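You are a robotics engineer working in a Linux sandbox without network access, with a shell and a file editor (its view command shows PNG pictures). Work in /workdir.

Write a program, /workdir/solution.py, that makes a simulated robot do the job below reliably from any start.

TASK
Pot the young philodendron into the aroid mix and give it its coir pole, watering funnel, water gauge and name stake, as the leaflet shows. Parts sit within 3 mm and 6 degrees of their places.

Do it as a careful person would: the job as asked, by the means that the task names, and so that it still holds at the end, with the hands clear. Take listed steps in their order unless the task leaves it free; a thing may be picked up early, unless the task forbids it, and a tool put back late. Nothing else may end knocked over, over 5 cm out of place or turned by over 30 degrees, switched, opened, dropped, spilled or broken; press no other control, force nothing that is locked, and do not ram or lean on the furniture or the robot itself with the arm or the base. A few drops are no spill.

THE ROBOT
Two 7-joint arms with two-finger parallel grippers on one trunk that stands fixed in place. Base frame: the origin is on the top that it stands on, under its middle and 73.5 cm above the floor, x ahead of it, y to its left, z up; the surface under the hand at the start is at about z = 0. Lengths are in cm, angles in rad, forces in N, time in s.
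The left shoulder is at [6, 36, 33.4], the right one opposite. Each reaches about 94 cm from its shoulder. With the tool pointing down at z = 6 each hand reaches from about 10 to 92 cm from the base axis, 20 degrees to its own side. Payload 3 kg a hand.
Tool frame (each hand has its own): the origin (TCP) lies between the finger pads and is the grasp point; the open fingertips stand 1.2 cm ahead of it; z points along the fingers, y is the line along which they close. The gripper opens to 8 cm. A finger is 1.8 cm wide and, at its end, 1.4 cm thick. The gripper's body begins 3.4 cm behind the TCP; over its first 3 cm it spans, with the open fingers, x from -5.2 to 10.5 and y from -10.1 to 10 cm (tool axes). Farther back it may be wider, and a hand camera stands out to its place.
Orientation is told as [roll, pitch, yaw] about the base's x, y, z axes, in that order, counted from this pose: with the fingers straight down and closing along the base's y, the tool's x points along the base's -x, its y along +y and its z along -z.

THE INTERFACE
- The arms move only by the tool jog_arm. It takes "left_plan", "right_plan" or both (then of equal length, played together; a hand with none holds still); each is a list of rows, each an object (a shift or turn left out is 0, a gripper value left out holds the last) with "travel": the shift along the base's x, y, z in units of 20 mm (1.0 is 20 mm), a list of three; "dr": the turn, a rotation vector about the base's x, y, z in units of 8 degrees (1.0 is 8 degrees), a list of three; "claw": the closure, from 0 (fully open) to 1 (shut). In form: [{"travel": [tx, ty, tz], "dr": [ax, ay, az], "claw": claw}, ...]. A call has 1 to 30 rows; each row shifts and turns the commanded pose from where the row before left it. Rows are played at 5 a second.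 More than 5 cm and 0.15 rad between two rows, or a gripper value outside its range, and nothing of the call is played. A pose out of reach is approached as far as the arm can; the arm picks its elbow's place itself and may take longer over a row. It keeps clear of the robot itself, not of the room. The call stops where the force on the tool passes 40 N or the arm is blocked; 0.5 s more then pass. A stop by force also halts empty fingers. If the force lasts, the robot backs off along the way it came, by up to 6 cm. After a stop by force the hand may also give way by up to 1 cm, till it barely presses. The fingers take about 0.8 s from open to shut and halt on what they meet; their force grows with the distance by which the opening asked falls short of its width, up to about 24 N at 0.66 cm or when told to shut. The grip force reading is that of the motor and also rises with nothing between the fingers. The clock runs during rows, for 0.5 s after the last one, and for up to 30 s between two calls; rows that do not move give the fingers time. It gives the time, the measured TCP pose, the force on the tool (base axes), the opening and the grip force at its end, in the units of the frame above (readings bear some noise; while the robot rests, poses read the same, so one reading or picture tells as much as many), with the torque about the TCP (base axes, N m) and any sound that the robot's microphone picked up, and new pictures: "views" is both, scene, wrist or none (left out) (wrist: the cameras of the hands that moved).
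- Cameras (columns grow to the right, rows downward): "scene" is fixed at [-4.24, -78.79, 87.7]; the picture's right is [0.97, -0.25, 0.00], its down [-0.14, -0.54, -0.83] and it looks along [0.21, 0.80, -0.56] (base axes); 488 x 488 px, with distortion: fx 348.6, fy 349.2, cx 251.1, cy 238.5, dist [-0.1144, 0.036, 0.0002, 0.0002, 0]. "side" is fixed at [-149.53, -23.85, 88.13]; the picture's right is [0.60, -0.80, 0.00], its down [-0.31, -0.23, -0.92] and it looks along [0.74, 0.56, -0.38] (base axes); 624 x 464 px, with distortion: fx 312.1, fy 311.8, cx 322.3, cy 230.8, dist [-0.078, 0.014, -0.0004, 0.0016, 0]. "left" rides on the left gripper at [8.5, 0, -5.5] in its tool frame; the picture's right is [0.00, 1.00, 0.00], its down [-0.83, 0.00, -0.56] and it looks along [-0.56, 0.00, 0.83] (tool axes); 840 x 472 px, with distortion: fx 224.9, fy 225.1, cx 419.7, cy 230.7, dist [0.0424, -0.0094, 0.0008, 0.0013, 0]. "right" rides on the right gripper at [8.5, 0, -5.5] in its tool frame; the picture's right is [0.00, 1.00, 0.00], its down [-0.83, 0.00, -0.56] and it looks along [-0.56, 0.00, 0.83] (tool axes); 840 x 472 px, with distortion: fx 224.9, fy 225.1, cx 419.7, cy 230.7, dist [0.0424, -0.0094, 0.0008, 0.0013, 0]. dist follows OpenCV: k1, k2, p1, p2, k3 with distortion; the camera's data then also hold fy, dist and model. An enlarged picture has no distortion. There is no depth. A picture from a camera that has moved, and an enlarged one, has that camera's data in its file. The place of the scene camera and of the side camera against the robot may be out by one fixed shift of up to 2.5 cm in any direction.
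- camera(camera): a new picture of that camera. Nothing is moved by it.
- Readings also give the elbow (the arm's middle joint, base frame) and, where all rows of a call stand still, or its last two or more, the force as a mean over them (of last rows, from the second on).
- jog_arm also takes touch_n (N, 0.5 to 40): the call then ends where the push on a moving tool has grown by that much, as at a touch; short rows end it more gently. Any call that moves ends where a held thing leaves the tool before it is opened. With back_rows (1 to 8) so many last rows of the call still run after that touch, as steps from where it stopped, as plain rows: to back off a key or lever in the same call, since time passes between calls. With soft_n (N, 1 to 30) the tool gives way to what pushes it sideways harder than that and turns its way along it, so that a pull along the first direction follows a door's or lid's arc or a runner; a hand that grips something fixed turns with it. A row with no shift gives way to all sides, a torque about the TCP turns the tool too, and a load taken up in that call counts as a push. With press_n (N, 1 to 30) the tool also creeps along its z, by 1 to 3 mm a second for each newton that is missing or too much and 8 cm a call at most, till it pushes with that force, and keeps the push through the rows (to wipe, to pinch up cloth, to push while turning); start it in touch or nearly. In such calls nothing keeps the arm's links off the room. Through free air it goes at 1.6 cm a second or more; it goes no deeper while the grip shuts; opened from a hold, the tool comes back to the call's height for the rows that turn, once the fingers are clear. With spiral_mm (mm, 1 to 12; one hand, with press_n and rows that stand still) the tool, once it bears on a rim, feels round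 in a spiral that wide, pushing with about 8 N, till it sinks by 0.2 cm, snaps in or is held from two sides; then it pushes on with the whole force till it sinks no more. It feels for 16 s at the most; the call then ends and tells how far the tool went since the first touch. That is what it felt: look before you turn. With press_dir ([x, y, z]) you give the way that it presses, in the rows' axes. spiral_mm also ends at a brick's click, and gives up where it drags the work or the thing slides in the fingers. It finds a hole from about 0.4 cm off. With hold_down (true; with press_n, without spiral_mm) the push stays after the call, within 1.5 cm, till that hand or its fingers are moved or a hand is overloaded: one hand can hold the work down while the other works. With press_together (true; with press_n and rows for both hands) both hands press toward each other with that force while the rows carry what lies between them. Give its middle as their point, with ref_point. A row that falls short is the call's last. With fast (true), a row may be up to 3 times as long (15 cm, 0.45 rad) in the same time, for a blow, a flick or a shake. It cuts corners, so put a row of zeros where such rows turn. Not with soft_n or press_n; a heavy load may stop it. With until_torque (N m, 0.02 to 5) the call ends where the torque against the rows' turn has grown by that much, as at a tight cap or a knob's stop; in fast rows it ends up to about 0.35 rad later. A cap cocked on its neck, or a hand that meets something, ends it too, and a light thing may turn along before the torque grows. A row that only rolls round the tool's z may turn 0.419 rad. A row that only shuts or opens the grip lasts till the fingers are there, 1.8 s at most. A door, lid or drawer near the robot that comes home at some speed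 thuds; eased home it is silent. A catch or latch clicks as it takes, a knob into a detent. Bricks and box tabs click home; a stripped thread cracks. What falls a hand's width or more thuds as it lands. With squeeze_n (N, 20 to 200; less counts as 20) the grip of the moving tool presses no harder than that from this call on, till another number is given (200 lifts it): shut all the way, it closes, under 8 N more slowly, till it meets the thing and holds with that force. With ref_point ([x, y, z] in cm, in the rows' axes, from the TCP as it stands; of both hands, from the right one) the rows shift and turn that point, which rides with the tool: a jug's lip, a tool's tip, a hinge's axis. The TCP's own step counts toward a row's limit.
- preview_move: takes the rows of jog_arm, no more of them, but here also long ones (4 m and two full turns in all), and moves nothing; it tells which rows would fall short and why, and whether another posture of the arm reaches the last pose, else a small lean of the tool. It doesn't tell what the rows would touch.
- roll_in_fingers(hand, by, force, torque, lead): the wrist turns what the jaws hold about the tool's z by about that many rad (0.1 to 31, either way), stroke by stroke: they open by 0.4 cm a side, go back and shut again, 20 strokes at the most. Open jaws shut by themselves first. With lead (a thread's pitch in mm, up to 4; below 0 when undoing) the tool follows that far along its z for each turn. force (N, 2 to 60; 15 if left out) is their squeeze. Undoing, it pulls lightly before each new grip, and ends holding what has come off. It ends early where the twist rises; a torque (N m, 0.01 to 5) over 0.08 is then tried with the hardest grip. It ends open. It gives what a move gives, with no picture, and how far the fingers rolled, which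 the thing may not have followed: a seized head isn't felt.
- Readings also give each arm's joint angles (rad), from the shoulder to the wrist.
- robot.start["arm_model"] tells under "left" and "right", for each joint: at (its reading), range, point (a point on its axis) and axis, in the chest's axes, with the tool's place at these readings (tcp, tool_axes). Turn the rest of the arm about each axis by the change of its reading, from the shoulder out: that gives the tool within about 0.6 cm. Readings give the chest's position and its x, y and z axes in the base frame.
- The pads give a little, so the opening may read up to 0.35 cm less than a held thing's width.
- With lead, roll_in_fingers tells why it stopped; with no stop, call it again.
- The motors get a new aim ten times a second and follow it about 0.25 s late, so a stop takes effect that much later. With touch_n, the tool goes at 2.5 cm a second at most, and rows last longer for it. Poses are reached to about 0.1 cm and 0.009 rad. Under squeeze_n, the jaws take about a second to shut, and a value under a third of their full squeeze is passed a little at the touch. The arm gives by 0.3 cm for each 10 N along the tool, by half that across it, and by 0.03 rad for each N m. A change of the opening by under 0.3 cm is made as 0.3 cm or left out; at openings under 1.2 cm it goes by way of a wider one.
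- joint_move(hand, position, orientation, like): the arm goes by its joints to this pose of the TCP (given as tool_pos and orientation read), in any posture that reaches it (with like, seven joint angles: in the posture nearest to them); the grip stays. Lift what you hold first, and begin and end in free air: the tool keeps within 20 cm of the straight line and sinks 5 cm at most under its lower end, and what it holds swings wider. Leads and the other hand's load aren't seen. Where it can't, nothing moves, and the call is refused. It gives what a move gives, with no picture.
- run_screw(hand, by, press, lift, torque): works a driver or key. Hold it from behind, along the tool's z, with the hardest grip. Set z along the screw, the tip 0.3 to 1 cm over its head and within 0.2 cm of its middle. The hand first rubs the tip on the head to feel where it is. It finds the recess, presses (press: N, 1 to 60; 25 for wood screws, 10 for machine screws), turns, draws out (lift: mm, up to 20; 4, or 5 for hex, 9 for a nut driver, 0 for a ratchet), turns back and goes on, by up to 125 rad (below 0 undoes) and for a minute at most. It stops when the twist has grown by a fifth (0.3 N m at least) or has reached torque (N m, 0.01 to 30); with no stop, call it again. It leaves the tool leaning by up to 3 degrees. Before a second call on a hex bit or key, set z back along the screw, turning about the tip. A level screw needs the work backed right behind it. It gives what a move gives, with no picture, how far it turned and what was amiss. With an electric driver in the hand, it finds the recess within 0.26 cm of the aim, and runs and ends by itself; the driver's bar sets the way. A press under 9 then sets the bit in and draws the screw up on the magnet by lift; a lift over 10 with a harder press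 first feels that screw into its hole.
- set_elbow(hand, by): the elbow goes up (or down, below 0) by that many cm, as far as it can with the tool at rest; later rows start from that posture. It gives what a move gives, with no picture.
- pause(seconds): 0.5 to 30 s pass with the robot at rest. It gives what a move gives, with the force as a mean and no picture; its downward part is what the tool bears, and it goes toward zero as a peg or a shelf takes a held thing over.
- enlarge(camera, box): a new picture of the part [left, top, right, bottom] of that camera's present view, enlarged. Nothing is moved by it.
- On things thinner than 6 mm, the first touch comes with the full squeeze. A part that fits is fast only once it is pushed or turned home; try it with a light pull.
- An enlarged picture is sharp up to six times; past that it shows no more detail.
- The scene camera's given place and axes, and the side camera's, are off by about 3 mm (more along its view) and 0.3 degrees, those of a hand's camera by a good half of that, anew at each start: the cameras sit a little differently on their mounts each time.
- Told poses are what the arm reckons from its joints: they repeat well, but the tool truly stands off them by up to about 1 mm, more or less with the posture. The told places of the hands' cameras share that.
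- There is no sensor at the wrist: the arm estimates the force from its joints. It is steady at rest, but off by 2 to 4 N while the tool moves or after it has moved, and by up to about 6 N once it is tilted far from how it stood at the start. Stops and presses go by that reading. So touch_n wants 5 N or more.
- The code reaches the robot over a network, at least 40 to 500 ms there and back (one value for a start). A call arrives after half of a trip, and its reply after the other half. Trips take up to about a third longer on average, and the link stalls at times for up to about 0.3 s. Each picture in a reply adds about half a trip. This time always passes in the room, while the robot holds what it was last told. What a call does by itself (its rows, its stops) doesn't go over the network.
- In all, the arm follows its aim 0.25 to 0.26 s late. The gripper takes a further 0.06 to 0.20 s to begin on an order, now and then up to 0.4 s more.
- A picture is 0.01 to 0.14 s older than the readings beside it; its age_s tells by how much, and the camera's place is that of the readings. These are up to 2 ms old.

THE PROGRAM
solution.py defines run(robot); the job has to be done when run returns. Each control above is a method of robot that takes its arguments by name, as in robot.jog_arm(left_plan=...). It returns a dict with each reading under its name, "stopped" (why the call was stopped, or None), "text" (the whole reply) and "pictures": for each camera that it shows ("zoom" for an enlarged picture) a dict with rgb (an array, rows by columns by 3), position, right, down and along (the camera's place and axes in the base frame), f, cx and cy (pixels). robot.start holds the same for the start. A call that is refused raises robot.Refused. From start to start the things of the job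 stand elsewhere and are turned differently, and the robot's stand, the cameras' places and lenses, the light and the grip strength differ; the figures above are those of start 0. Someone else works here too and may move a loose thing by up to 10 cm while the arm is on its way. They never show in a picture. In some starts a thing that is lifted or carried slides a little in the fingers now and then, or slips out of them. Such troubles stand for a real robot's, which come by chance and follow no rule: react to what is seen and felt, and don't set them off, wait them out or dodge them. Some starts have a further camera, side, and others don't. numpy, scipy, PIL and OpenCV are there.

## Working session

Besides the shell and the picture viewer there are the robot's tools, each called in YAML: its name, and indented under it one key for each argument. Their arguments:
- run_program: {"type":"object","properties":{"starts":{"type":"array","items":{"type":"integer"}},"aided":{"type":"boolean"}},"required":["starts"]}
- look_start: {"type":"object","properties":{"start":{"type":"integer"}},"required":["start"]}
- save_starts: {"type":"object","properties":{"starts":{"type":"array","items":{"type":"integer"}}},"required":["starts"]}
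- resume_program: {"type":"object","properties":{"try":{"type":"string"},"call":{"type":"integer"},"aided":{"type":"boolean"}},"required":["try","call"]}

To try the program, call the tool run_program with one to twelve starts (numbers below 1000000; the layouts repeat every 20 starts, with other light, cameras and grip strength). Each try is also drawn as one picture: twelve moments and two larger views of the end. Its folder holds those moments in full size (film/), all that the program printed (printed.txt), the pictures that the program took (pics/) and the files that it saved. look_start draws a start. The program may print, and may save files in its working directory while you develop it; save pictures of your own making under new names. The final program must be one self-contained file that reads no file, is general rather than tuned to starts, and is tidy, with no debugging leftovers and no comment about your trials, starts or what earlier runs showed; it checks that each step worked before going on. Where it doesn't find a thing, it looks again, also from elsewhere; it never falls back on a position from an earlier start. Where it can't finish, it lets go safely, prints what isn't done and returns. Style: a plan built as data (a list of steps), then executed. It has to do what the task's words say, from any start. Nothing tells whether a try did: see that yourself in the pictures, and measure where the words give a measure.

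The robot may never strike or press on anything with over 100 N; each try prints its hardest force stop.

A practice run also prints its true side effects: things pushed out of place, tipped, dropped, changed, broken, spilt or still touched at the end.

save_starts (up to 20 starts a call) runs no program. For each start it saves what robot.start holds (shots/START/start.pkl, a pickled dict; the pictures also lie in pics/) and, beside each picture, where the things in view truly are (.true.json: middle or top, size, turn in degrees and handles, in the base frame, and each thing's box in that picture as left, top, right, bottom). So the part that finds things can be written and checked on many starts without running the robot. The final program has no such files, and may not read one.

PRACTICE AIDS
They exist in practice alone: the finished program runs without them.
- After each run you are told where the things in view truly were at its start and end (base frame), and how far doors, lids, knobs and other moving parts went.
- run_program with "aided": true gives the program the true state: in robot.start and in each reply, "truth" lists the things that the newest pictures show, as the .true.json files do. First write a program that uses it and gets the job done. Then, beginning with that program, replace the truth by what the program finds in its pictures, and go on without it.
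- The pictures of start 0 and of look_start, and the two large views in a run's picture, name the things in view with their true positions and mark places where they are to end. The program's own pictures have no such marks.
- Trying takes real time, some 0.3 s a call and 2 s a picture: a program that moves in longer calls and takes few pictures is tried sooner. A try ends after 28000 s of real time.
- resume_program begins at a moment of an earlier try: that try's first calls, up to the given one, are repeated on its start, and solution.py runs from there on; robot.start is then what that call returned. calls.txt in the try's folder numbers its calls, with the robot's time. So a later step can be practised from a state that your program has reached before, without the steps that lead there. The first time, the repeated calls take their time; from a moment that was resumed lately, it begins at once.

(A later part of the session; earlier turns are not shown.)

run_program:
  starts: [20,25,27,28,29,31,36,23,26,32,35,37]
  aided: true

```text
start 20: the program ran to its end; ended at 495 s after 331 calls; force stops 0; side effects: none; picture: runs/032_start20/film.png
truly, at the start (base frame, cm): young philodendron middle [38.5, 20.4, 8.5], turned 165.0 degrees; coir pole section middle [36.5, -17.2, 5.4], turned 131.0 degrees; coir pole section middle [48.5, -24.5, 5.4], turned 71.0 degrees; coir pole section middle [49.0, -4.8, 5.4], turned -92.0 degrees; watering funnel middle [38.8, -30.0, 3.3], turned -170.0 degrees; water gauge middle [48.5, 39.6, 4.8], turned -157.0 degrees; bamboo name stake middle [43.1, 33.5, 4.9], turned -90.0 degrees; leaflet middle [66.2, 7.3, 13.3], turned -91.0 degrees
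truly, at the end (base frame, cm): young philodendron middle [30.0, 3.8, 14.1], turned -90.0 degrees; coir pole section middle [38.4, 3.5, 21.4], turned 131.0 degrees; coir pole section middle [38.4, 3.5, 28.4], turned 71.0 degrees; coir pole section middle [38.4, 3.5, 14.4], turned -93.0 degrees; watering funnel middle [38.4, 3.5, 33.3], turned -169.0 degrees; water gauge middle [36.6, -1.3, 10.6], turned -157.0 degrees; bamboo name stake middle [36.1, 8.2, 10.1], turned -90.0 degrees
0 troubles; All parts are in their places. calls 331 t 495.0 cpu 45

start 25: the program ran to its end; ended at 626 s after 337 calls; force stops 0; side effects: none; picture: runs/032_start25/film.png
truly, at the start (base frame, cm): young philodendron middle [30.6, 25.5, 8.5], turned 103.0 degrees; coir pole section middle [31.7, -11.1, 5.4], turned -11.0 degrees; coir pole section middle [26.1, -33.3, 5.4], turned -114.0 degrees; coir pole section middle [45.7, 5.4, 5.4], turned 119.0 degrees; watering funnel middle [40.1, -20.5, 3.3], turned 174.0 degrees; bamboo name stake middle [38.1, 33.5, 4.9], turned -90.0 degrees; leaflet middle [61.0, 6.3, 13.3], turned -90.0 degrees; glazed planter middle [30.0, 3.5, 6.4], turned -90.0 degrees; work board middle [31.2, 3.5, 1.8], turned -90.0 degrees
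truly, at the end (base frame, cm): young philodendron middle [25.1, 3.7, 14.1], turned -89.0 degrees; coir pole section middle [33.4, 3.5, 21.4], turned -11.0 degrees; coir pole section middle [33.4, 3.5, 28.4], turned -114.0 degrees; coir pole section middle [33.4, 3.5, 14.4], turned 118.0 degrees; watering funnel middle [33.4, 3.5, 33.3], turned 174.0 degrees; water gauge middle [31.6, -1.3, 10.6], turned -40.0 degrees; bamboo name stake middle [31.2, 8.2, 10.1], turned -90.0 degrees
0 troubles; All parts are in their places. calls 337 t 625.3 cpu 44

start 27: the program ran to its end; ended at 475 s after 330 calls; force stops 0; side effects: none; picture: runs/032_start27/film.png
truly, at the start (base frame, cm): young philodendron middle [37.1, 22.9, 8.5], turned 104.0 degrees; coir pole section middle [28.0, -10.0, 5.4], turned 110.0 degrees; coir pole section middle [28.4, -25.4, 5.4], turned 127.0 degrees; coir pole section middle [36.6, -12.0, 5.4], turned 152.0 degrees; watering funnel middle [36.7, -30.1, 3.3], turned 97.0 degrees; water gauge middle [27.2, 36.3, 4.8], turned -56.0 degrees; bamboo name stake middle [38.1, 33.5, 4.9], turned -90.0 degrees; leaflet middle [60.7, 3.0, 13.3], turned -93.0 degrees
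truly, at the end (base frame, cm): young philodendron middle [25.1, 3.8, 14.1], turned -91.0 degrees; coir pole section middle [33.4, 3.5, 21.4], turned 111.0 degrees; coir pole section middle [33.4, 3.5, 28.4], turned 128.0 degrees; coir pole section middle [33.4, 3.5, 14.4], turned -164.0 degrees; watering funnel middle [33.5, 3.5, 33.3], turned 97.0 degrees; water gauge middle [31.6, -1.3, 10.6], turned -56.0 degrees; bamboo name stake middle [31.2, 8.2, 10.1], turned -90.0 degrees
0 troubles; All parts are in their places. calls 330 t 474.7 cpu 45

start 28: the program ran to its end; ended at 536 s after 336 calls; force stops 0; side effects: none; picture: runs/032_start28/film.png
truly, at the start (base frame, cm): young philodendron middle [46.7, 13.1, 8.5], turned 135.0 degrees; coir pole section middle [48.6, -10.5, 5.4], turned -28.0 degrees; coir pole section middle [35.4, -37.3, 5.4], turned -72.0 degrees; coir pole section middle [48.5, -2.1, 5.4], turned 75.0 degrees; watering funnel middle [48.2, -38.5, 3.3], turned -20.0 degrees; water gauge middle [40.7, 29.7, 4.8], turned 95.0 degrees; bamboo name stake middle [43.1, 23.5, 4.9], turned -90.0 degrees; leaflet middle [66.5, -2.8, 13.3], turned -91.0 degrees; glazed planter middle [35.0, -6.5, 6.4], turned -90.0 degrees
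truly, at the end (base frame, cm): young philodendron middle [30.0, -6.2, 14.1], turned -90.0 degrees; coir pole section middle [38.4, -6.5, 21.4], turned -28.0 degrees; coir pole section middle [38.4, -6.5, 28.4], turned -71.0 degrees; coir pole section middle [38.4, -6.5, 14.4], turned 45.0 degrees; watering funnel middle [38.4, -6.5, 33.3], turned -20.0 degrees; water gauge middle [36.5, -11.3, 10.6], turned 5.0 degrees; bamboo name stake middle [36.1, -1.8, 10.1], turned -90.0 degrees
0 troubles; All parts are in their places. calls 336 t 535.9 cpu 43

start 29: the program ran to its end; ended at 523 s after 344 calls; force stops 0; side effects: none; picture: runs/032_start29/film.png
truly, at the start (base frame, cm): young philodendron middle [37.1, 20.0, 8.5], turned 17.0 degrees; coir pole section middle [41.0, -13.0, 5.4], turned -29.0 degrees; coir pole section middle [42.6, -21.8, 5.4], turned 113.0 degrees; coir pole section middle [31.3, -11.6, 5.4], turned 88.0 degrees; watering funnel middle [35.5, -29.8, 3.3], turned -153.0 degrees; water gauge middle [34.2, 31.9, 4.8], turned -112.0 degrees; bamboo name stake middle [38.1, 33.5, 4.9], turned -90.0 degrees; leaflet middle [60.8, 5.6, 13.3], turned -89.0 degrees; glazed planter middle [29.9, 3.5, 6.4], turned -90.0 degrees
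truly, at the end (base frame, cm): young philodendron middle [25.0, 3.8, 14.1], turned -90.0 degrees; coir pole section middle [33.4, 3.6, 21.4], turned -29.0 degrees; coir pole section middle [33.3, 3.6, 28.4], turned 112.0 degrees; coir pole section middle [33.3, 3.5, 14.4], turned 148.0 degrees; watering funnel middle [33.3, 3.7, 33.3], turned -152.0 degrees; water gauge middle [31.5, -1.3, 10.6], turned -127.0 degrees; bamboo name stake middle [31.2, 8.2, 10.1], turned -90.0 degrees
0 troubles; All parts are in their places. calls 344 t 523.1 cpu 45

start 31: the program ran to its end; ended at 523 s after 350 calls; force stops 0; side effects: none; picture: runs/032_start31/film.png
truly, at the start (base frame, cm): young philodendron middle [29.8, 24.9, 8.5], turned -175.0 degrees; coir pole section middle [27.6, -13.7, 5.4], turned 46.0 degrees; coir pole section middle [29.5, -32.3, 5.4], turned 14.0 degrees; coir pole section middle [44.5, 3.5, 5.4], turned -105.0 degrees; watering funnel middle [47.3, -21.9, 3.3], turned 169.0 degrees; water gauge middle [41.0, 39.6, 4.8], turned -73.0 degrees; bamboo name stake middle [38.1, 33.5, 4.9], turned -90.0 degrees; leaflet middle [60.3, 8.8, 13.3], turned -91.0 degrees; glazed planter middle [30.0, 3.5, 6.4], turned -90.0 degrees; work board middle [31.2, 3.5, 1.8], turned -90.0 degrees
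truly, at the end (base frame, cm): young philodendron middle [25.0, 3.8, 14.1], turned -90.0 degrees; coir pole section middle [33.4, 3.5, 21.4], turned 46.0 degrees; coir pole section middle [33.4, 3.5, 28.4], turned 14.0 degrees; coir pole section middle [33.4, 3.5, 14.4], turned -105.0 degrees; watering funnel middle [33.4, 3.5, 33.3], turned 169.0 degrees; water gauge middle [31.6, -1.3, 10.6], turned -102.0 degrees; bamboo name stake middle [31.2, 8.2, 10.1], turned -90.0 degrees
0 troubles; All parts are in their places. calls 350 t 522.9 cpu 44

start 36: the program ran to its end; ended at 996 s after 628 calls; force stops 0; side effects: none; picture: runs/032_start36/film.png
truly, at the start (base frame, cm): young philodendron middle [40.6, 27.4, 8.5], turned -56.0 degrees; coir pole section middle [50.0, -4.3, 5.4], turned -23.0 degrees; coir pole section middle [31.9, -23.4, 5.4], turned 69.0 degrees; coir pole section middle [33.0, -10.9, 5.4], turned 81.0 degrees; watering funnel middle [39.7, -21.1, 3.3], turned 29.0 degrees; water gauge middle [51.4, 42.2, 4.8], turned 62.0 degrees; bamboo name stake middle [43.1, 38.5, 4.9], turned -90.0 degrees; glazed planter middle [35.0, 8.5, 6.4], turned -90.0 degrees; leaflet middle [66.6, 8.0, 13.3], turned -90.0 degrees; work board middle [36.2, 8.5, 1.8], turned -90.0 degrees
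truly, at the end (base frame, cm): young philodendron middle [30.0, 8.8, 14.1], turned -90.0 degrees; coir pole section middle [38.4, 8.5, 14.4], turned -49.0 degrees; coir pole section middle [38.3, 8.5, 21.4], turned 69.0 degrees; coir pole section middle [38.4, 8.5, 28.4], turned 95.0 degrees; watering funnel middle [38.4, 8.5, 33.3], turned 7.0 degrees; water gauge middle [36.6, 3.7, 10.6], turned 62.0 degrees; bamboo name stake middle [36.1, 13.2, 10.1], turned -90.0 degrees
5 troubles; All parts are in their places. calls 628 t 996.4 cpu 97

start 23: the program ran to its end; ended at 733 s after 426 calls; force stops 0; side effects: none; picture: runs/032_start23/film.png
truly, at the start (base frame, cm): young philodendron middle [35.5, 21.1, 8.5], turned -88.0 degrees; coir pole section middle [34.0, -11.8, 5.4], turned -117.0 degrees; coir pole section middle [25.3, -29.7, 5.4], turned -21.0 degrees; coir pole section middle [44.8, -15.1, 5.4], turned -92.0 degrees; watering funnel middle [41.1, -28.1, 3.3], turned -152.0 degrees; water gauge middle [46.7, 17.0, 4.8], turned -168.0 degrees; bamboo name stake middle [38.1, 33.5, 4.9], turned -90.0 degrees; leaflet middle [60.1, 13.0, 13.3], turned -89.0 degrees
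truly, at the end (base frame, cm): young philodendron middle [25.1, 3.8, 14.1], turned -92.0 degrees; coir pole section middle [33.3, 3.6, 14.4], turned -72.0 degrees; coir pole section middle [33.4, 3.6, 28.4], turned -21.0 degrees; coir pole section middle [33.3, 3.6, 21.4], turned -97.0 degrees; watering funnel middle [33.4, 3.7, 33.3], turned -152.0 degrees; water gauge middle [31.6, -1.3, 10.6], turned -80.0 degrees; bamboo name stake middle [31.2, 8.3, 10.1], turned -90.0 degrees
1 troubles; All parts are in their places. calls 426 t 732.9 cpu 58

start 26: the program ran to its end; ended at 629 s after 366 calls; force stops 0; side effects: none; picture: runs/032_start26/film.png
truly, at the start (base frame, cm): young philodendron middle [31.6, 25.4, 8.5], turned -109.0 degrees; coir pole section middle [37.6, -15.0, 5.4], turned -110.0 degrees; coir pole section middle [31.7, -27.0, 5.4], turned -177.0 degrees; coir pole section middle [49.6, -15.5, 5.4], turned -43.0 degrees; watering funnel middle [42.7, -29.3, 3.3], turned -134.0 degrees; water gauge middle [36.8, 36.7, 4.8], turned 123.0 degrees; bamboo name stake middle [43.1, 33.5, 4.9], turned -90.0 degrees; leaflet middle [65.7, 3.4, 13.3], turned -93.0 degrees; glazed planter middle [35.0, 3.5, 6.4], turned -90.0 degrees
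truly, at the end (base frame, cm): young philodendron middle [30.1, 3.8, 14.1], turned -92.0 degrees; coir pole section middle [38.4, 3.6, 21.4], turned -110.0 degrees; coir pole section middle [38.4, 3.6, 28.4], turned -176.0 degrees; coir pole section middle [38.4, 3.5, 14.4], turned -43.0 degrees; watering funnel middle [38.4, 3.6, 33.3], turned -136.0 degrees; water gauge middle [36.6, -1.3, 10.6], turned 108.0 degrees; bamboo name stake middle [36.2, 8.2, 10.1], turned -90.0 degrees
0 troubles; All parts are in their places. calls 366 t 629.0 cpu 45

start 32: the program ran to its end; ended at 508 s after 351 calls; force stops 0; side effects: none; picture: runs/032_start32/film.png
truly, at the start (base frame, cm): young philodendron middle [26.1, 20.7, 8.5], turned 109.0 degrees; coir pole section middle [44.9, -10.6, 5.4], turned -158.0 degrees; coir pole section middle [23.4, -20.6, 5.4], turned -179.0 degrees; coir pole section middle [25.6, -10.4, 5.4], turned 54.0 degrees; watering funnel middle [41.1, -27.9, 3.3], turned -16.0 degrees; bamboo name stake middle [38.1, 33.5, 4.9], turned -90.0 degrees; leaflet middle [60.7, 3.8, 13.3], turned -91.0 degrees; glazed planter middle [30.0, 3.5, 6.4], turned -90.0 degrees
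truly, at the end (base frame, cm): young philodendron middle [25.0, 3.8, 14.1], turned -91.0 degrees; coir pole section middle [33.4, 3.5, 14.4], turned -143.0 degrees; coir pole section middle [33.4, 3.6, 28.4], turned -180.0 degrees; coir pole section middle [33.4, 3.5, 21.4], turned 54.0 degrees; watering funnel middle [33.4, 3.6, 33.3], turned -15.0 degrees; water gauge middle [31.5, -1.3, 10.6], turned 4.0 degrees; bamboo name stake middle [31.1, 8.2, 10.1], turned -90.0 degrees
0 troubles; All parts are in their places. calls 351 t 508.1 cpu 46

start 35: the program ran to its end; ended at 595 s after 333 calls; force stops 0; side effects: none; picture: runs/032_start35/film.png
truly, at the start (base frame, cm): young philodendron middle [42.2, 24.6, 8.5], turned -101.0 degrees; coir pole section middle [27.6, -16.7, 5.4], turned 103.0 degrees; coir pole section middle [25.7, -31.3, 5.4], turned 108.0 degrees; coir pole section middle [45.2, -13.4, 5.4], turned -171.0 degrees; watering funnel middle [38.5, -34.0, 3.3], turned 119.0 degrees; water gauge middle [30.8, 38.4, 4.8], turned 95.0 degrees; bamboo name stake middle [38.1, 33.5, 4.9], turned -90.0 degrees; leaflet middle [60.8, -0.4, 13.3], turned -88.0 degrees; glazed planter middle [30.0, 3.5, 6.4], turned -90.0 degrees; work board middle [31.2, 3.5, 1.8], turned -90.0 degrees
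truly, at the end (base frame, cm): young philodendron middle [25.0, 3.9, 14.1], turned -92.0 degrees; coir pole section middle [33.4, 3.6, 21.4], turned 104.0 degrees; coir pole section middle [33.4, 3.6, 28.4], turned 108.0 degrees; coir pole section middle [33.4, 3.5, 14.4], turned -172.0 degrees; watering funnel middle [33.5, 3.6, 33.3], turned 119.0 degrees; water gauge middle [31.5, -1.3, 10.6], turned 36.0 degrees; bamboo name stake middle [31.1, 8.2, 10.1], turned -90.0 degrees
0 troubles; All parts are in their places. calls 333 t 595.2 cpu 44

start 37: the program ran to its end; ended at 537 s after 388 calls; force stops 1, the hardest at 40 N; side effects: none; picture: runs/032_start37/film.png
truly, at the start (base frame, cm): young philodendron middle [34.7, 17.8, 8.5], turned 16.0 degrees; coir pole section middle [45.7, -15.4, 5.4], turned -42.0 degrees; coir pole section middle [32.7, -29.6, 5.4], turned 159.0 degrees; coir pole section middle [45.2, 13.2, 5.4], turned -97.0 degrees; watering funnel middle [47.3, -28.2, 3.3], turned 142.0 degrees; water gauge middle [34.9, 28.4, 4.8], turned 116.0 degrees; bamboo name stake middle [43.1, 28.5, 4.9], turned -90.0 degrees; leaflet middle [65.0, -1.7, 13.3], turned -91.0 degrees; glazed planter middle [35.0, -1.5, 6.4], turned -90.0 degrees; work board middle [36.2, -1.5, 1.8], turned -90.0 degrees
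truly, at the end (base frame, cm): young philodendron middle [30.0, -1.2, 14.1], turned -91.0 degrees; coir pole section middle [38.4, -1.5, 14.4], turned -28.0 degrees; coir pole section middle [38.4, -1.5, 21.4], turned 159.0 degrees; coir pole section middle [38.4, -1.5, 28.4], turned -98.0 degrees; watering funnel middle [38.5, -1.5, 33.3], turned 142.0 degrees; water gauge middle [36.6, -6.3, 10.6], turned 116.0 degrees; bamboo name stake middle [36.1, 3.2, 10.1], turned -90.0 degrees
1 troubles; All parts are in their places. calls 388 t 537.4 cpu 54
```

```bash
cd /workdir; mkdir -p dev/src/old/v32; cp dev/src/*.py dev/src/old/v32/; wc -l dev/src/*.py solution.py; grep -n "stopped\|PRINT" runs/032_start37/log.txt | cut -c1-260 | head -40
```

```text
    97 dev/src/1_geometry.py
   235 dev/src/2_shapes.py
   345 dev/src/3_vision.py
   271 dev/src/4_hand.py
   319 dev/src/5_bench.py
   235 dev/src/6_scout.py
   203 dev/src/7_job.py
     4 dev/src/x_cfg.py
    36 dev/src/x_drop.py
    25 dev/src/x_exp.py
    95 dev/src/x_spy.py
  1800 solution.py
  3665 total
118:[49 p9] jog l 26 [30.41 -1.62 20.08] [   1.    10.2 -163.1] w 1.15 F [0.4, 0.3, 1.7] stopped in row 23 (left hand): the force on the tool changed by as much as 
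189:[93 p17] jog l 25 [36.54 -6.32 13.02] [ 0.1 15.1 -0.1] w 1.55 F [0.5, 0.0, 1.3] stopped in row 22 (left hand): the force on the tool changed by as much as 
257:[136 p25] jog l 26 [36.21  3.55 12.57] [ 0.4 59.9 89.9] w 0.42 F [-1.9, 1.9, 5.2] stopped in row 24 (left hand): the force on the tool changed by as much as 
317:[185 p34] jog r 21 [38.33 -1.49 15.73] [-0.1 20.2 14.7] w 4.12 F [1.1, -0.1, 0.8] stopped in row 19 (right hand): the force on the tool changed by as much as
371:[228 p42] jog r 21 [38.38 -1.48 22.79] [ 0.2 25.1 15.4] w 4.15 F [0.1, 0.3, 0.0] stopped in row 19 (right hand): the force on the tool changed by as much as
413:[263 p48] jog l 14 [45.08 13.18 15.94] [ 0.2 10.  15.1] w 3.67 F [-0.3, -0.3, -0.3] stopped in row 4 (left hand): the held thing left the tool; the commanded p
414:[263 p48] PRINT third pole section: the left hand was stopped: stopped in row 4 (left hand): the held thing left the tool; the commanded pose is now the measured one
416:[267 p48] jog l 5 [45.12 13.18 11.2 ] [ 0.3 10.3 15.2] w 0.0 F [0.0, -1.0, 2.2] stopped in row 5 (left hand): the force on the tool passed its limit at 40 
510:[327 p57] jog l 21 [38.35 -1.54 29.79] [ 0.   9.9 15.1] w 4.12 F [-0.3, 0.4, 2.3] stopped in row 19 (left hand): the force on the tool changed by as much as 
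559:[372 p65] jog r 21 [38.34 -1.54 32.63] [ 0.3  4.9 15. ] w 3.12 F [-0.2, 0.9, 1.3] stopped in row 20 (right hand): the force on the tool changed by as much as
592:[388 p67] PRINT All parts are in their places.
```

```bash
cd /workdir; cat dev/build.sh; cat dev/src/7_job.py
```

```text
#!/bin/bash
cd /workdir/dev/src
if [ "$1" = final ]; then cat [1-9]_*.py > /workdir/solution.py; else cat [1-9]_*.py x_spy.py "$@" > /workdir/solution.py; fi
python -m py_compile /workdir/solution.py && wc -l /workdir/solution.py


# ---------------------------------------------------------------- doing the steps

class Job:
    """Carries out the steps of the plan and checks each of them."""

    TRIES = 16
    OVER = 3.2
    MOST_SLIDE = 1.4

    def __init__(self, robot):
        self.scout = Scout(robot)
        self.bench = self.scout.bench
        self.way_back = None

    def is_done(self, step):
        return step.part in self.bench.fitted and self.bench.fitted[step.part].misfit() < 1

    def do(self, step):
        for _ in range(self.TRIES):
            if self.is_done(step):
                return
            if step.base not in self.bench.fitted:
                raise Hopeless(f'the {step.base} is not in its place')
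            seat = Seat(self.bench.fitted[step.base], step.offset, step.depth)
            try:
                things = [self.bench.fitted[step.part]] if step.part in self.bench.fitted else self.scout.find(step.shape)
                move = self.bench.next_move(self.scout.hands, things, seat)
                if move:
                    self.carry(move, step.part)
                else:
                    self.shove(things)
            except Trouble as trouble:
                print(f'{step.part}: {trouble}')
                self.recover(step, seat)
        if not self.is_done(step):
            raise Hopeless(f'the {step.part} could not be fitted')

    def recover(self, step, seat):
        """After a failed try: frees the hands and, if it happened at the planter, looks how that stands."""
        near = any(math.dist(hand.stance[:2], seat.at[:2, 3]) < 9 for hand in self.scout.hands)
        self.let_go()
        self.scout.stations.rotate(-1)
        if near:
            self.scout.review([self.bench.fitted.setdefault(step.part, Thing(step.shape, seat.at, seat))])

    def shove(self, things):
        """Pushes one of some things, which no hand can take where they are, into the open."""
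        for thing in things:
            push = not thing.is_sunk and self.bench.shove(self.scout.hands, thing)
            if push:
                hand, start, end = push
                hand.open(0)
                self.scout.travel(hand, raised(start, HOVER))
                hand.move(start, 1.0, touch_n=8)
                hand.glide(end, 1.0, touch_n=10)
                hand.move(hand.stance + (start - end) / gulf(start, end))
                hand.move(raised(hand.stance, HOVER), 1.0)
                thing.at = pose(*(end - start)[:3] / 2) @ thing.at
                return
        raise Trouble('no hand can take it there')

    def carry(self, move, name):
        thing, hand, grasp, seat = move
        self.approach(hand, grasp, seat)
        self.take(hand, thing, grasp)
        self.put(hand, seat, grasp.place)
        part = Thing(thing.shape, hand.tool @ hand.load.at, seat)
        hand.release(grasp.grip.release)
        hand.move(backed(hand.stance, HOVER), 1.0)
        if seat.base not in self.bench.fitted.values():
            if part.shape.is_soft:
                hand.glide(backed(hand.stance, HOVER / 2), 1.0, touch_n=8)
            self.bench.loose.append(part)
            return
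        self.bench.fitted[name] = part
        if not self.scout.sight(hand, part, doubt(0.3, 0.1, 0.03, 0.075)):
            raise Trouble('it does not show in its place')
        if self.bench.fitted[name].misfit() < 1 and part.shape.is_round:
            part.at = seat.at

    def approach(self, hand, grasp, seat):
        """Brings a hand near a thing and makes sure that its arm can do the whole move from there."""
        if not hand.calibrated and not any(hand.calibrated for _ in self.scout.overviews([hand])):
            print(f'The {hand.side} camera is used as it is said to sit.')
        self.scout.travel(hand, backed(grasp.pick, HOVER))
        hand.open(grasp.grip.opening)
        taking = [[grasp.pick, raised(grasp.pick, HOVER)]]
        putting = (route + [grasp.place, backed(grasp.place, HOVER)]
                   for route in self.bench.routes(hand, raised(grasp.place, seat.depth + self.OVER)))
        for stance, ways in ((grasp.pick, taking), (grasp.place, putting)):
            if not any(map(hand.can_follow, ways)):
                hand.out_of_reach.append(stance)
                raise Trouble(f'the {hand.side} arm would fall short')

    def take(self, hand, thing, grasp):
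        """Comes to a thing along the fingers, looking on the way, grips it and lifts it."""
        for back in (HOVER / 2, 0) if thing.fallen else (HOVER / 2, 0, 0):
            if not self.scout.sight(hand, thing):
                raise Trouble('it is no longer where it was')
            pick = hand.arm.stance(thing.at @ grasp.hold, grasp.pick)
            if gulf(pick, grasp.pick) > 1.5:
                raise Trouble('it has been moved')
            if hand.glide(backed(pick, back), 1.0, touch_n=8) and gulf(pick, hand.stance) > 0.4:
                raise Trouble('something is in the way of the fingers')
        if thing not in self.bench.fitted.values():
            self.way_back = thing.seat or self.bench.on_top(thing.at), pick, grasp.grip.release
        self.bench.remove(thing)
        hand.grip(thing, grasp)
        hand.move(raised(hand.stance, 3.5), 1.0)
        hand.check_load()
        if hand.see_load() > self.MOST_SLIDE:
            raise Trouble('it has slid to the fingertips')

    def put(self, hand, seat, near):
        """Carries the load over a seat, looks at both and lowers it home; near is about the stance for that."""
        def home():
            goal = seat.at
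            if hand.load.shape.is_round:
                goal = goal @ pose(yaw=heading(inverse(goal) @ tool_poses(near)[0] @ hand.load.at))
            return hand.arm.stance(goal @ inverse(hand.load.at), near)

        spots = np.mgrid[-0.6:0.61:0.03, -0.6:0.61:0.03].reshape(2, -1).T
        chance = (1 + (spots ** 2).sum(1) / 0.2 ** 2) ** -2
        aside = 3.5 * (seat.base.shape is POLE) * np.array([math.cos(near[5]), math.sin(near[5]), 0, 0, 0, 0])
        for _ in range(4):
            self.scout.travel(hand, raised(home(), seat.depth + self.OVER) + aside)
            hand.check_load()
            if seat.depth and not self.scout.sight(hand, seat.base):
                raise Trouble(f'the {seat.base.shape.name} is not where it was')
            hand.see_load()
            hand.move(raised(home(), seat.depth + self.OVER), 1.0)
            for _ in range(4):
                gap = self.lower(hand, home() + np.r_[spots[chance.argmax()], 0, 0, 0, 0], seat.depth)
                if gap < max(0.7, 0.4 * seat.depth):
                    return
                if abs(gap - seat.depth) > 0.6:
                    break
                missed = (hand.loads()[0].at - seat.at)[:2, 3]
                chance *= 1 - 0.85 * np.exp(-0.5 * ((spots - missed) ** 2).sum(1) / 0.14 ** 2)
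            hand.move(raised(hand.stance, self.OVER), 0.8)
        raise Trouble('it does not go home')

    @staticmethod
    def lower(hand, home, depth):
        """Lowers the load till it bears, and gives how far that is short of home."""
        hand.move(raised(home, depth + 0.6), 1.0)
        hand.settle()
        hand.move(raised(home, depth + 0.6))
        hand.glide(raised(hand.stance, -depth - 1.3), 0.18, touch_n=6)
        gap = hand.stance[2] - home[2]
        if gap > 0.25:
            on_edge = depth > 0 and abs(gap - depth) < 0.5
            if on_edge:
                hand.stir()
            hand.glide(raised(hand.stance, -gap - 0.6), 0.18, touch_n=6 if on_edge else 9)
        hand.check_load()
        return hand.stance[2] - home[2]

    def let_go(self):
        """Puts a load back where it came from, or else down on what is under it, and draws the hand back."""
        for hand in self.scout.hands:
            hand.settle()
            if hand.load and not hand.is_empty:
                seat, near, opening = self.way_back
                try:
                    if gulf(hand.stance, raised(near, 2)) < 2:
                        hand.glide(near, 0.25, touch_n=6)
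                    else:
                        self.put(hand, seat, near)
                except Trouble:
                    if not hand.is_empty:
                        hand.glide(raised(hand.stance, -hand.stance[2]), 0.4, touch_n=6)
                self.bench.loose += hand.loads()
                hand.release(opening)
            hand.load = None
            if self.bench.board and self.bench.strain(hand, hand.stance[None], hand.width)[0] > 0:
                hand.glide(backed(hand.stance, HOVER), 1.0, touch_n=12)

    def execute(self, plan):
        self.scout.find_planter()
        for step in plan:
            self.do(step)
        self.scout.review([self.bench.fitted[step.part] for step in plan])
        for step in plan:
            self.do(step)

    def withdraw(self):
        self.let_go()
        for hand in self.scout.hands:
            self.scout.park(hand)


def run(robot):
    job = Job(robot)
    for stage in (lambda: job.execute(PLAN), job.withdraw):
        try:
            stage()
        except (Hopeless, Trouble, robot.Refused) as reason:
            print(f'Stopped: {reason}.')
    undone = [step.part for step in PLAN if not job.is_done(step)]
    print(f'Not fitted: {", ".join(undone)}.' if undone else 'All parts are in their places.')
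```

```bash
cd /workdir; sed -n 395,470p runs/032_start37/log.txt | cut -c1-240
```

```text
[245 p44] jog l 8 [46.14 13.45 12.62] [-0.2 10.4 15. ] w 7.95 F [-0.2, 0.0, 2.2] 
[246 p44] jog l 2 [46.12 13.43 12.61] [-0.2 10.4 15. ] w 6.95 F [-0.3, 0.0, 2.4] 
[250 p45]     confirm pole section 0.49 [45.1  13.19  0.87] tilt 0
[250 p45]     confirm pole section 0.49 [45.1  13.19  0.87] tilt 0
[250 p45] SIGHT pole True [45.1  13.19  0.87] err [-0.1  -0.01 -0.03] tilt 0.0/0 
[251 p45] jog l 5 [45.66 13.29  9.73] [ 0.   9.8 15.1] w 6.95 F [1.3, 0.0, 2.1] 
[253 p46]     confirm pole section 0.49 [45.12 13.18  0.84] tilt 0
[253 p46]     confirm pole section 0.49 [45.12 13.18  0.84] tilt 0
[253 p46] SIGHT pole True [45.12 13.18  0.84] err [-0.08 -0.02 -0.06] tilt 0.0/0 
[254 p46] jog l 6 [45.1  13.2   6.76] [ 0.   9.8 14.6] w 6.95 F [0.7, 0.0, 2.8] 
[256 p47]     confirm pole section 0.43 [45.11 13.21  0.82] tilt 0
[256 p47]     confirm pole section 0.43 [45.11 13.21  0.82] tilt 0
[256 p47] SIGHT pole True [45.11 13.21  0.82] err [-0.09  0.01 -0.08] tilt 0.0/0 
[257 p47] jog l 1 [45.08 13.22  6.66] [ 0.3 10.3 15.2] w 6.95 F [0.2, -0.8, 2.9] 
[258 p47] jog l 4 [45.08 13.18  6.72] [ 0.2 10.3 15.1] w 4.15 F [0.3, -0.3, 0.8] 
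[259 p47] jog l 6 [45.06 13.19 10.24] [ 0.2 10.3 15.2] w 4.15 F [0.5, 0.1, -0.7] 
[261 p48]     held fit 0.58 foot [-0.04  0.    0.08] swing 0.0 before err [-0.1  -0.02  0.  ] tilt 0.1/0
[261 p48] HELD slid 0.00 err [-0.1  -0.02  0.  ] tilt 0.1/0
[263 p48] jog l 14 [45.08 13.18 15.94] [ 0.2 10.  15.1] w 3.67 F [-0.3, -0.3, -0.3] stopped in row 4 (left hand): the held thing left the tool; the commanded p
[263 p48] PRINT third pole section: the left hand was stopped: stopped in row 4 (left hand): the held thing left the tool; the commanded pose is now the measured one
[266 p48] jog l 1 [45.09 13.2  15.94] [ 0.2 10.1 15.2] w 0.0 F [0.9, -0.5, 0.4] 
[267 p48] jog l 5 [45.12 13.18 11.2 ] [ 0.3 10.3 15.2] w 0.0 F [0.0, -1.0, 2.2] stopped in row 5 (left hand): the force on the tool passed its limit at 40 
[268 p48] jog l 2 [45.15 13.14 11.4 ] [ 0.4 10.1 15.2] w 5.62 F [0.6, 0.4, 5.3] 
[269 p48] jog l 8 [46.08 13.41 17.08] [ 0.3 10.2 15.1] w 5.62 F [0.3, -0.3, 0.2] 
[272 p48] jog l 7 [46.14 13.37 30.04] [ 0.2 10.1 15.1] w 5.62 F [-0.3, 0.4, 0.4] 
[273 p48] jog l 9 [34.92 31.51 29.93] [-0.1 34.5  0. ] w 5.62 F [0.5, -0.3, 0.7] 
[274 p48] jog l 1 [35.   31.54 30.03] [ 0.  34.5  0.1] w 5.62 F [-0.4, -0.6, -0.7] 
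[275 p48] jog l 2 [34.98 31.54 30.03] [-0.1 34.1  0. ] w 8.0 F [0.2, -0.3, -1.1] 
[277 p49]     confirm pole section 0.02 [18.57 55.05 -0.01] tilt 0
[277 p49]     confirm drilled block 0.17 [43.14 28.42  0.89] tilt 0
[277 p49]     confirm drilled block 0.68 [29.82 28.41  0.89] tilt 0
[277 p49]     confirm stake holder 0.66 [42.8  28.43  0.89] tilt 0
[277 p49]     confirm pole section 0.03 [18.08 49.56  2.14] tilt 90
[277 p49]     confirm pole section 0.03 [18.46 56.19  2.14] tilt 90
[277 p49]     confirm pole section 0.06 [22.85 54.88  2.14] tilt 90
[277 p49]     confirm pole section 0.03 [52.12 39.41  2.14] tilt 90
[277 p49]     confirm pole section 0.02 [44.68 42.73  2.14] tilt 90
[277 p49]     confirm pole section 0.03 [18.08 49.55  2.14] tilt 90
[277 p49]     confirm pole section 0.02 [18.23 54.87  2.14] tilt 90
[277 p49]     confirm pole section 0.02 [20.97 55.96  2.14] tilt 90
[277 p49]     confirm pole section 0.02 [56.99 44.8   2.14] tilt 90
[277 p49]     confirm pole section 0.01 [51.81 46.27  2.14] tilt 90
[277 p49] stock 2.1s 
      block [29.82 28.41  2.17]  
      holder [42.8  28.43  2.17]  
      funnel [ 47.24 -28.28   3.29] err [-0.06 -0.08 -0.01] tilt 0.0/0 
      pole [45.14 13.19  9.79] err [-0.06 -0.11  4.46] tilt 0.0/0
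[279 p49] jog l 5 [34.92 31.49 38.06] [-0.1 34.   0. ] w 8.0 F [0.0, -0.3, -0.9] 
[280 p49] jog l 10 [37.98 56.02 37.92] [0.2 0.5 0.3] w 8.0 F [0.5, -0.4, 0.4] 
[281 p49] jog l 1 [38.08 55.98 38.03] [ 0.2  0.  -0.3] w 8.0 F [-0.2, -0.3, 0.5] 
[283 p49] jog r 9 [ 34.94 -34.47  38.02] [-0.2 33.9  0.1] w 5.55 F [0.9, 0.1, 0.3] 
[284 p49] jog r 5 [ 34.94 -34.6   29.98] [ 0.  34.4  0. ] w 5.55 F [-0.5, 0.3, 0.4] 
[285 p49] jog r 2 [ 34.94 -34.62  29.97] [ 0.  34.5 -0.4] w 7.95 F [-0.5, -0.3, 0.2] 
[287 p50]     confirm funnel 0.73 [ 47.21 -28.35   0.89] tilt 0
[287 p50]     confirm funnel 0.09 [ 59.29 -16.68  -0.01] tilt 0
[287 p50]     confirm pole section 0.03 [ 53.15 -44.25   2.14] tilt 90
[287 p50]     confirm pole section 0.03 [ 45.74 -46.11   2.14] tilt 90
[287 p50]     confirm pole section 0.08 [ 52.51 -47.43   2.14] tilt 90
[287 p50]     confirm pole section 0.02 [ 57.12 -43.34   2.14] tilt 90
[287 p50]     confirm pole section 0.02 [ 56.93 -50.2    2.14] tilt 90
[287 p50]     confirm pole section 0.03 [ 57.07 -50.07   2.14] tilt 90
[287 p50]     confirm pole section 0.03 [ 51.93 -39.9    2.14] tilt 90
[287 p50]     confirm pole section 0.03 [ 53.11 -44.75   2.14] tilt 90
[287 p50] stock 1.7s 
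      funnel [ 47.21 -28.35   3.29] err [-0.09 -0.15 -0.01] tilt 0.0/0 
      block [29.82 28.41  2.17]  
      holder [42.8  28.43  2.17]  
      pole [45.14 13.19  9.79] err [-0.06 -0.11  4.46] tilt 0.0/0
[289 p50] jog r 5 [ 34.89 -34.63  38.  ] [-0.1 34.4 -0.4] w 7.95 F [-0.1, 0.2, 0.6] 
[290 p50] jog r 9 [ 37.98 -56.01  38.01] [0.  0.4 0.5] w 7.95 F [1.3, 0.2, -0.1] 
[291 p50] jog r 1 [ 38.07 -56.03  38.01] [-0.1 -0.1 -0.1] w 7.95 F [0.9, 0.5, 0.6] 
[293 p50] jog l 18 [56.9  10.39 37.97] [-0.1 33.8 -0.1] w 8.0 F [-0.5, 0.6, 0.0] 
[294 p50] jog l 1 [56.87 10.48 38.01] [-0.1 34.3 -0.1] w 8.0 F [0.6, -0.2, 0.6] 
[296 p51]     confirm pole section 0.63 [45.17 13.13  0.89] tilt 0
[296 p51]     confirm pole section 0.05 [30.64 28.46  0.89] tilt 0
[296 p51]     confirm pole section 0.05 [43.14 27.87  0.89] tilt 0
```

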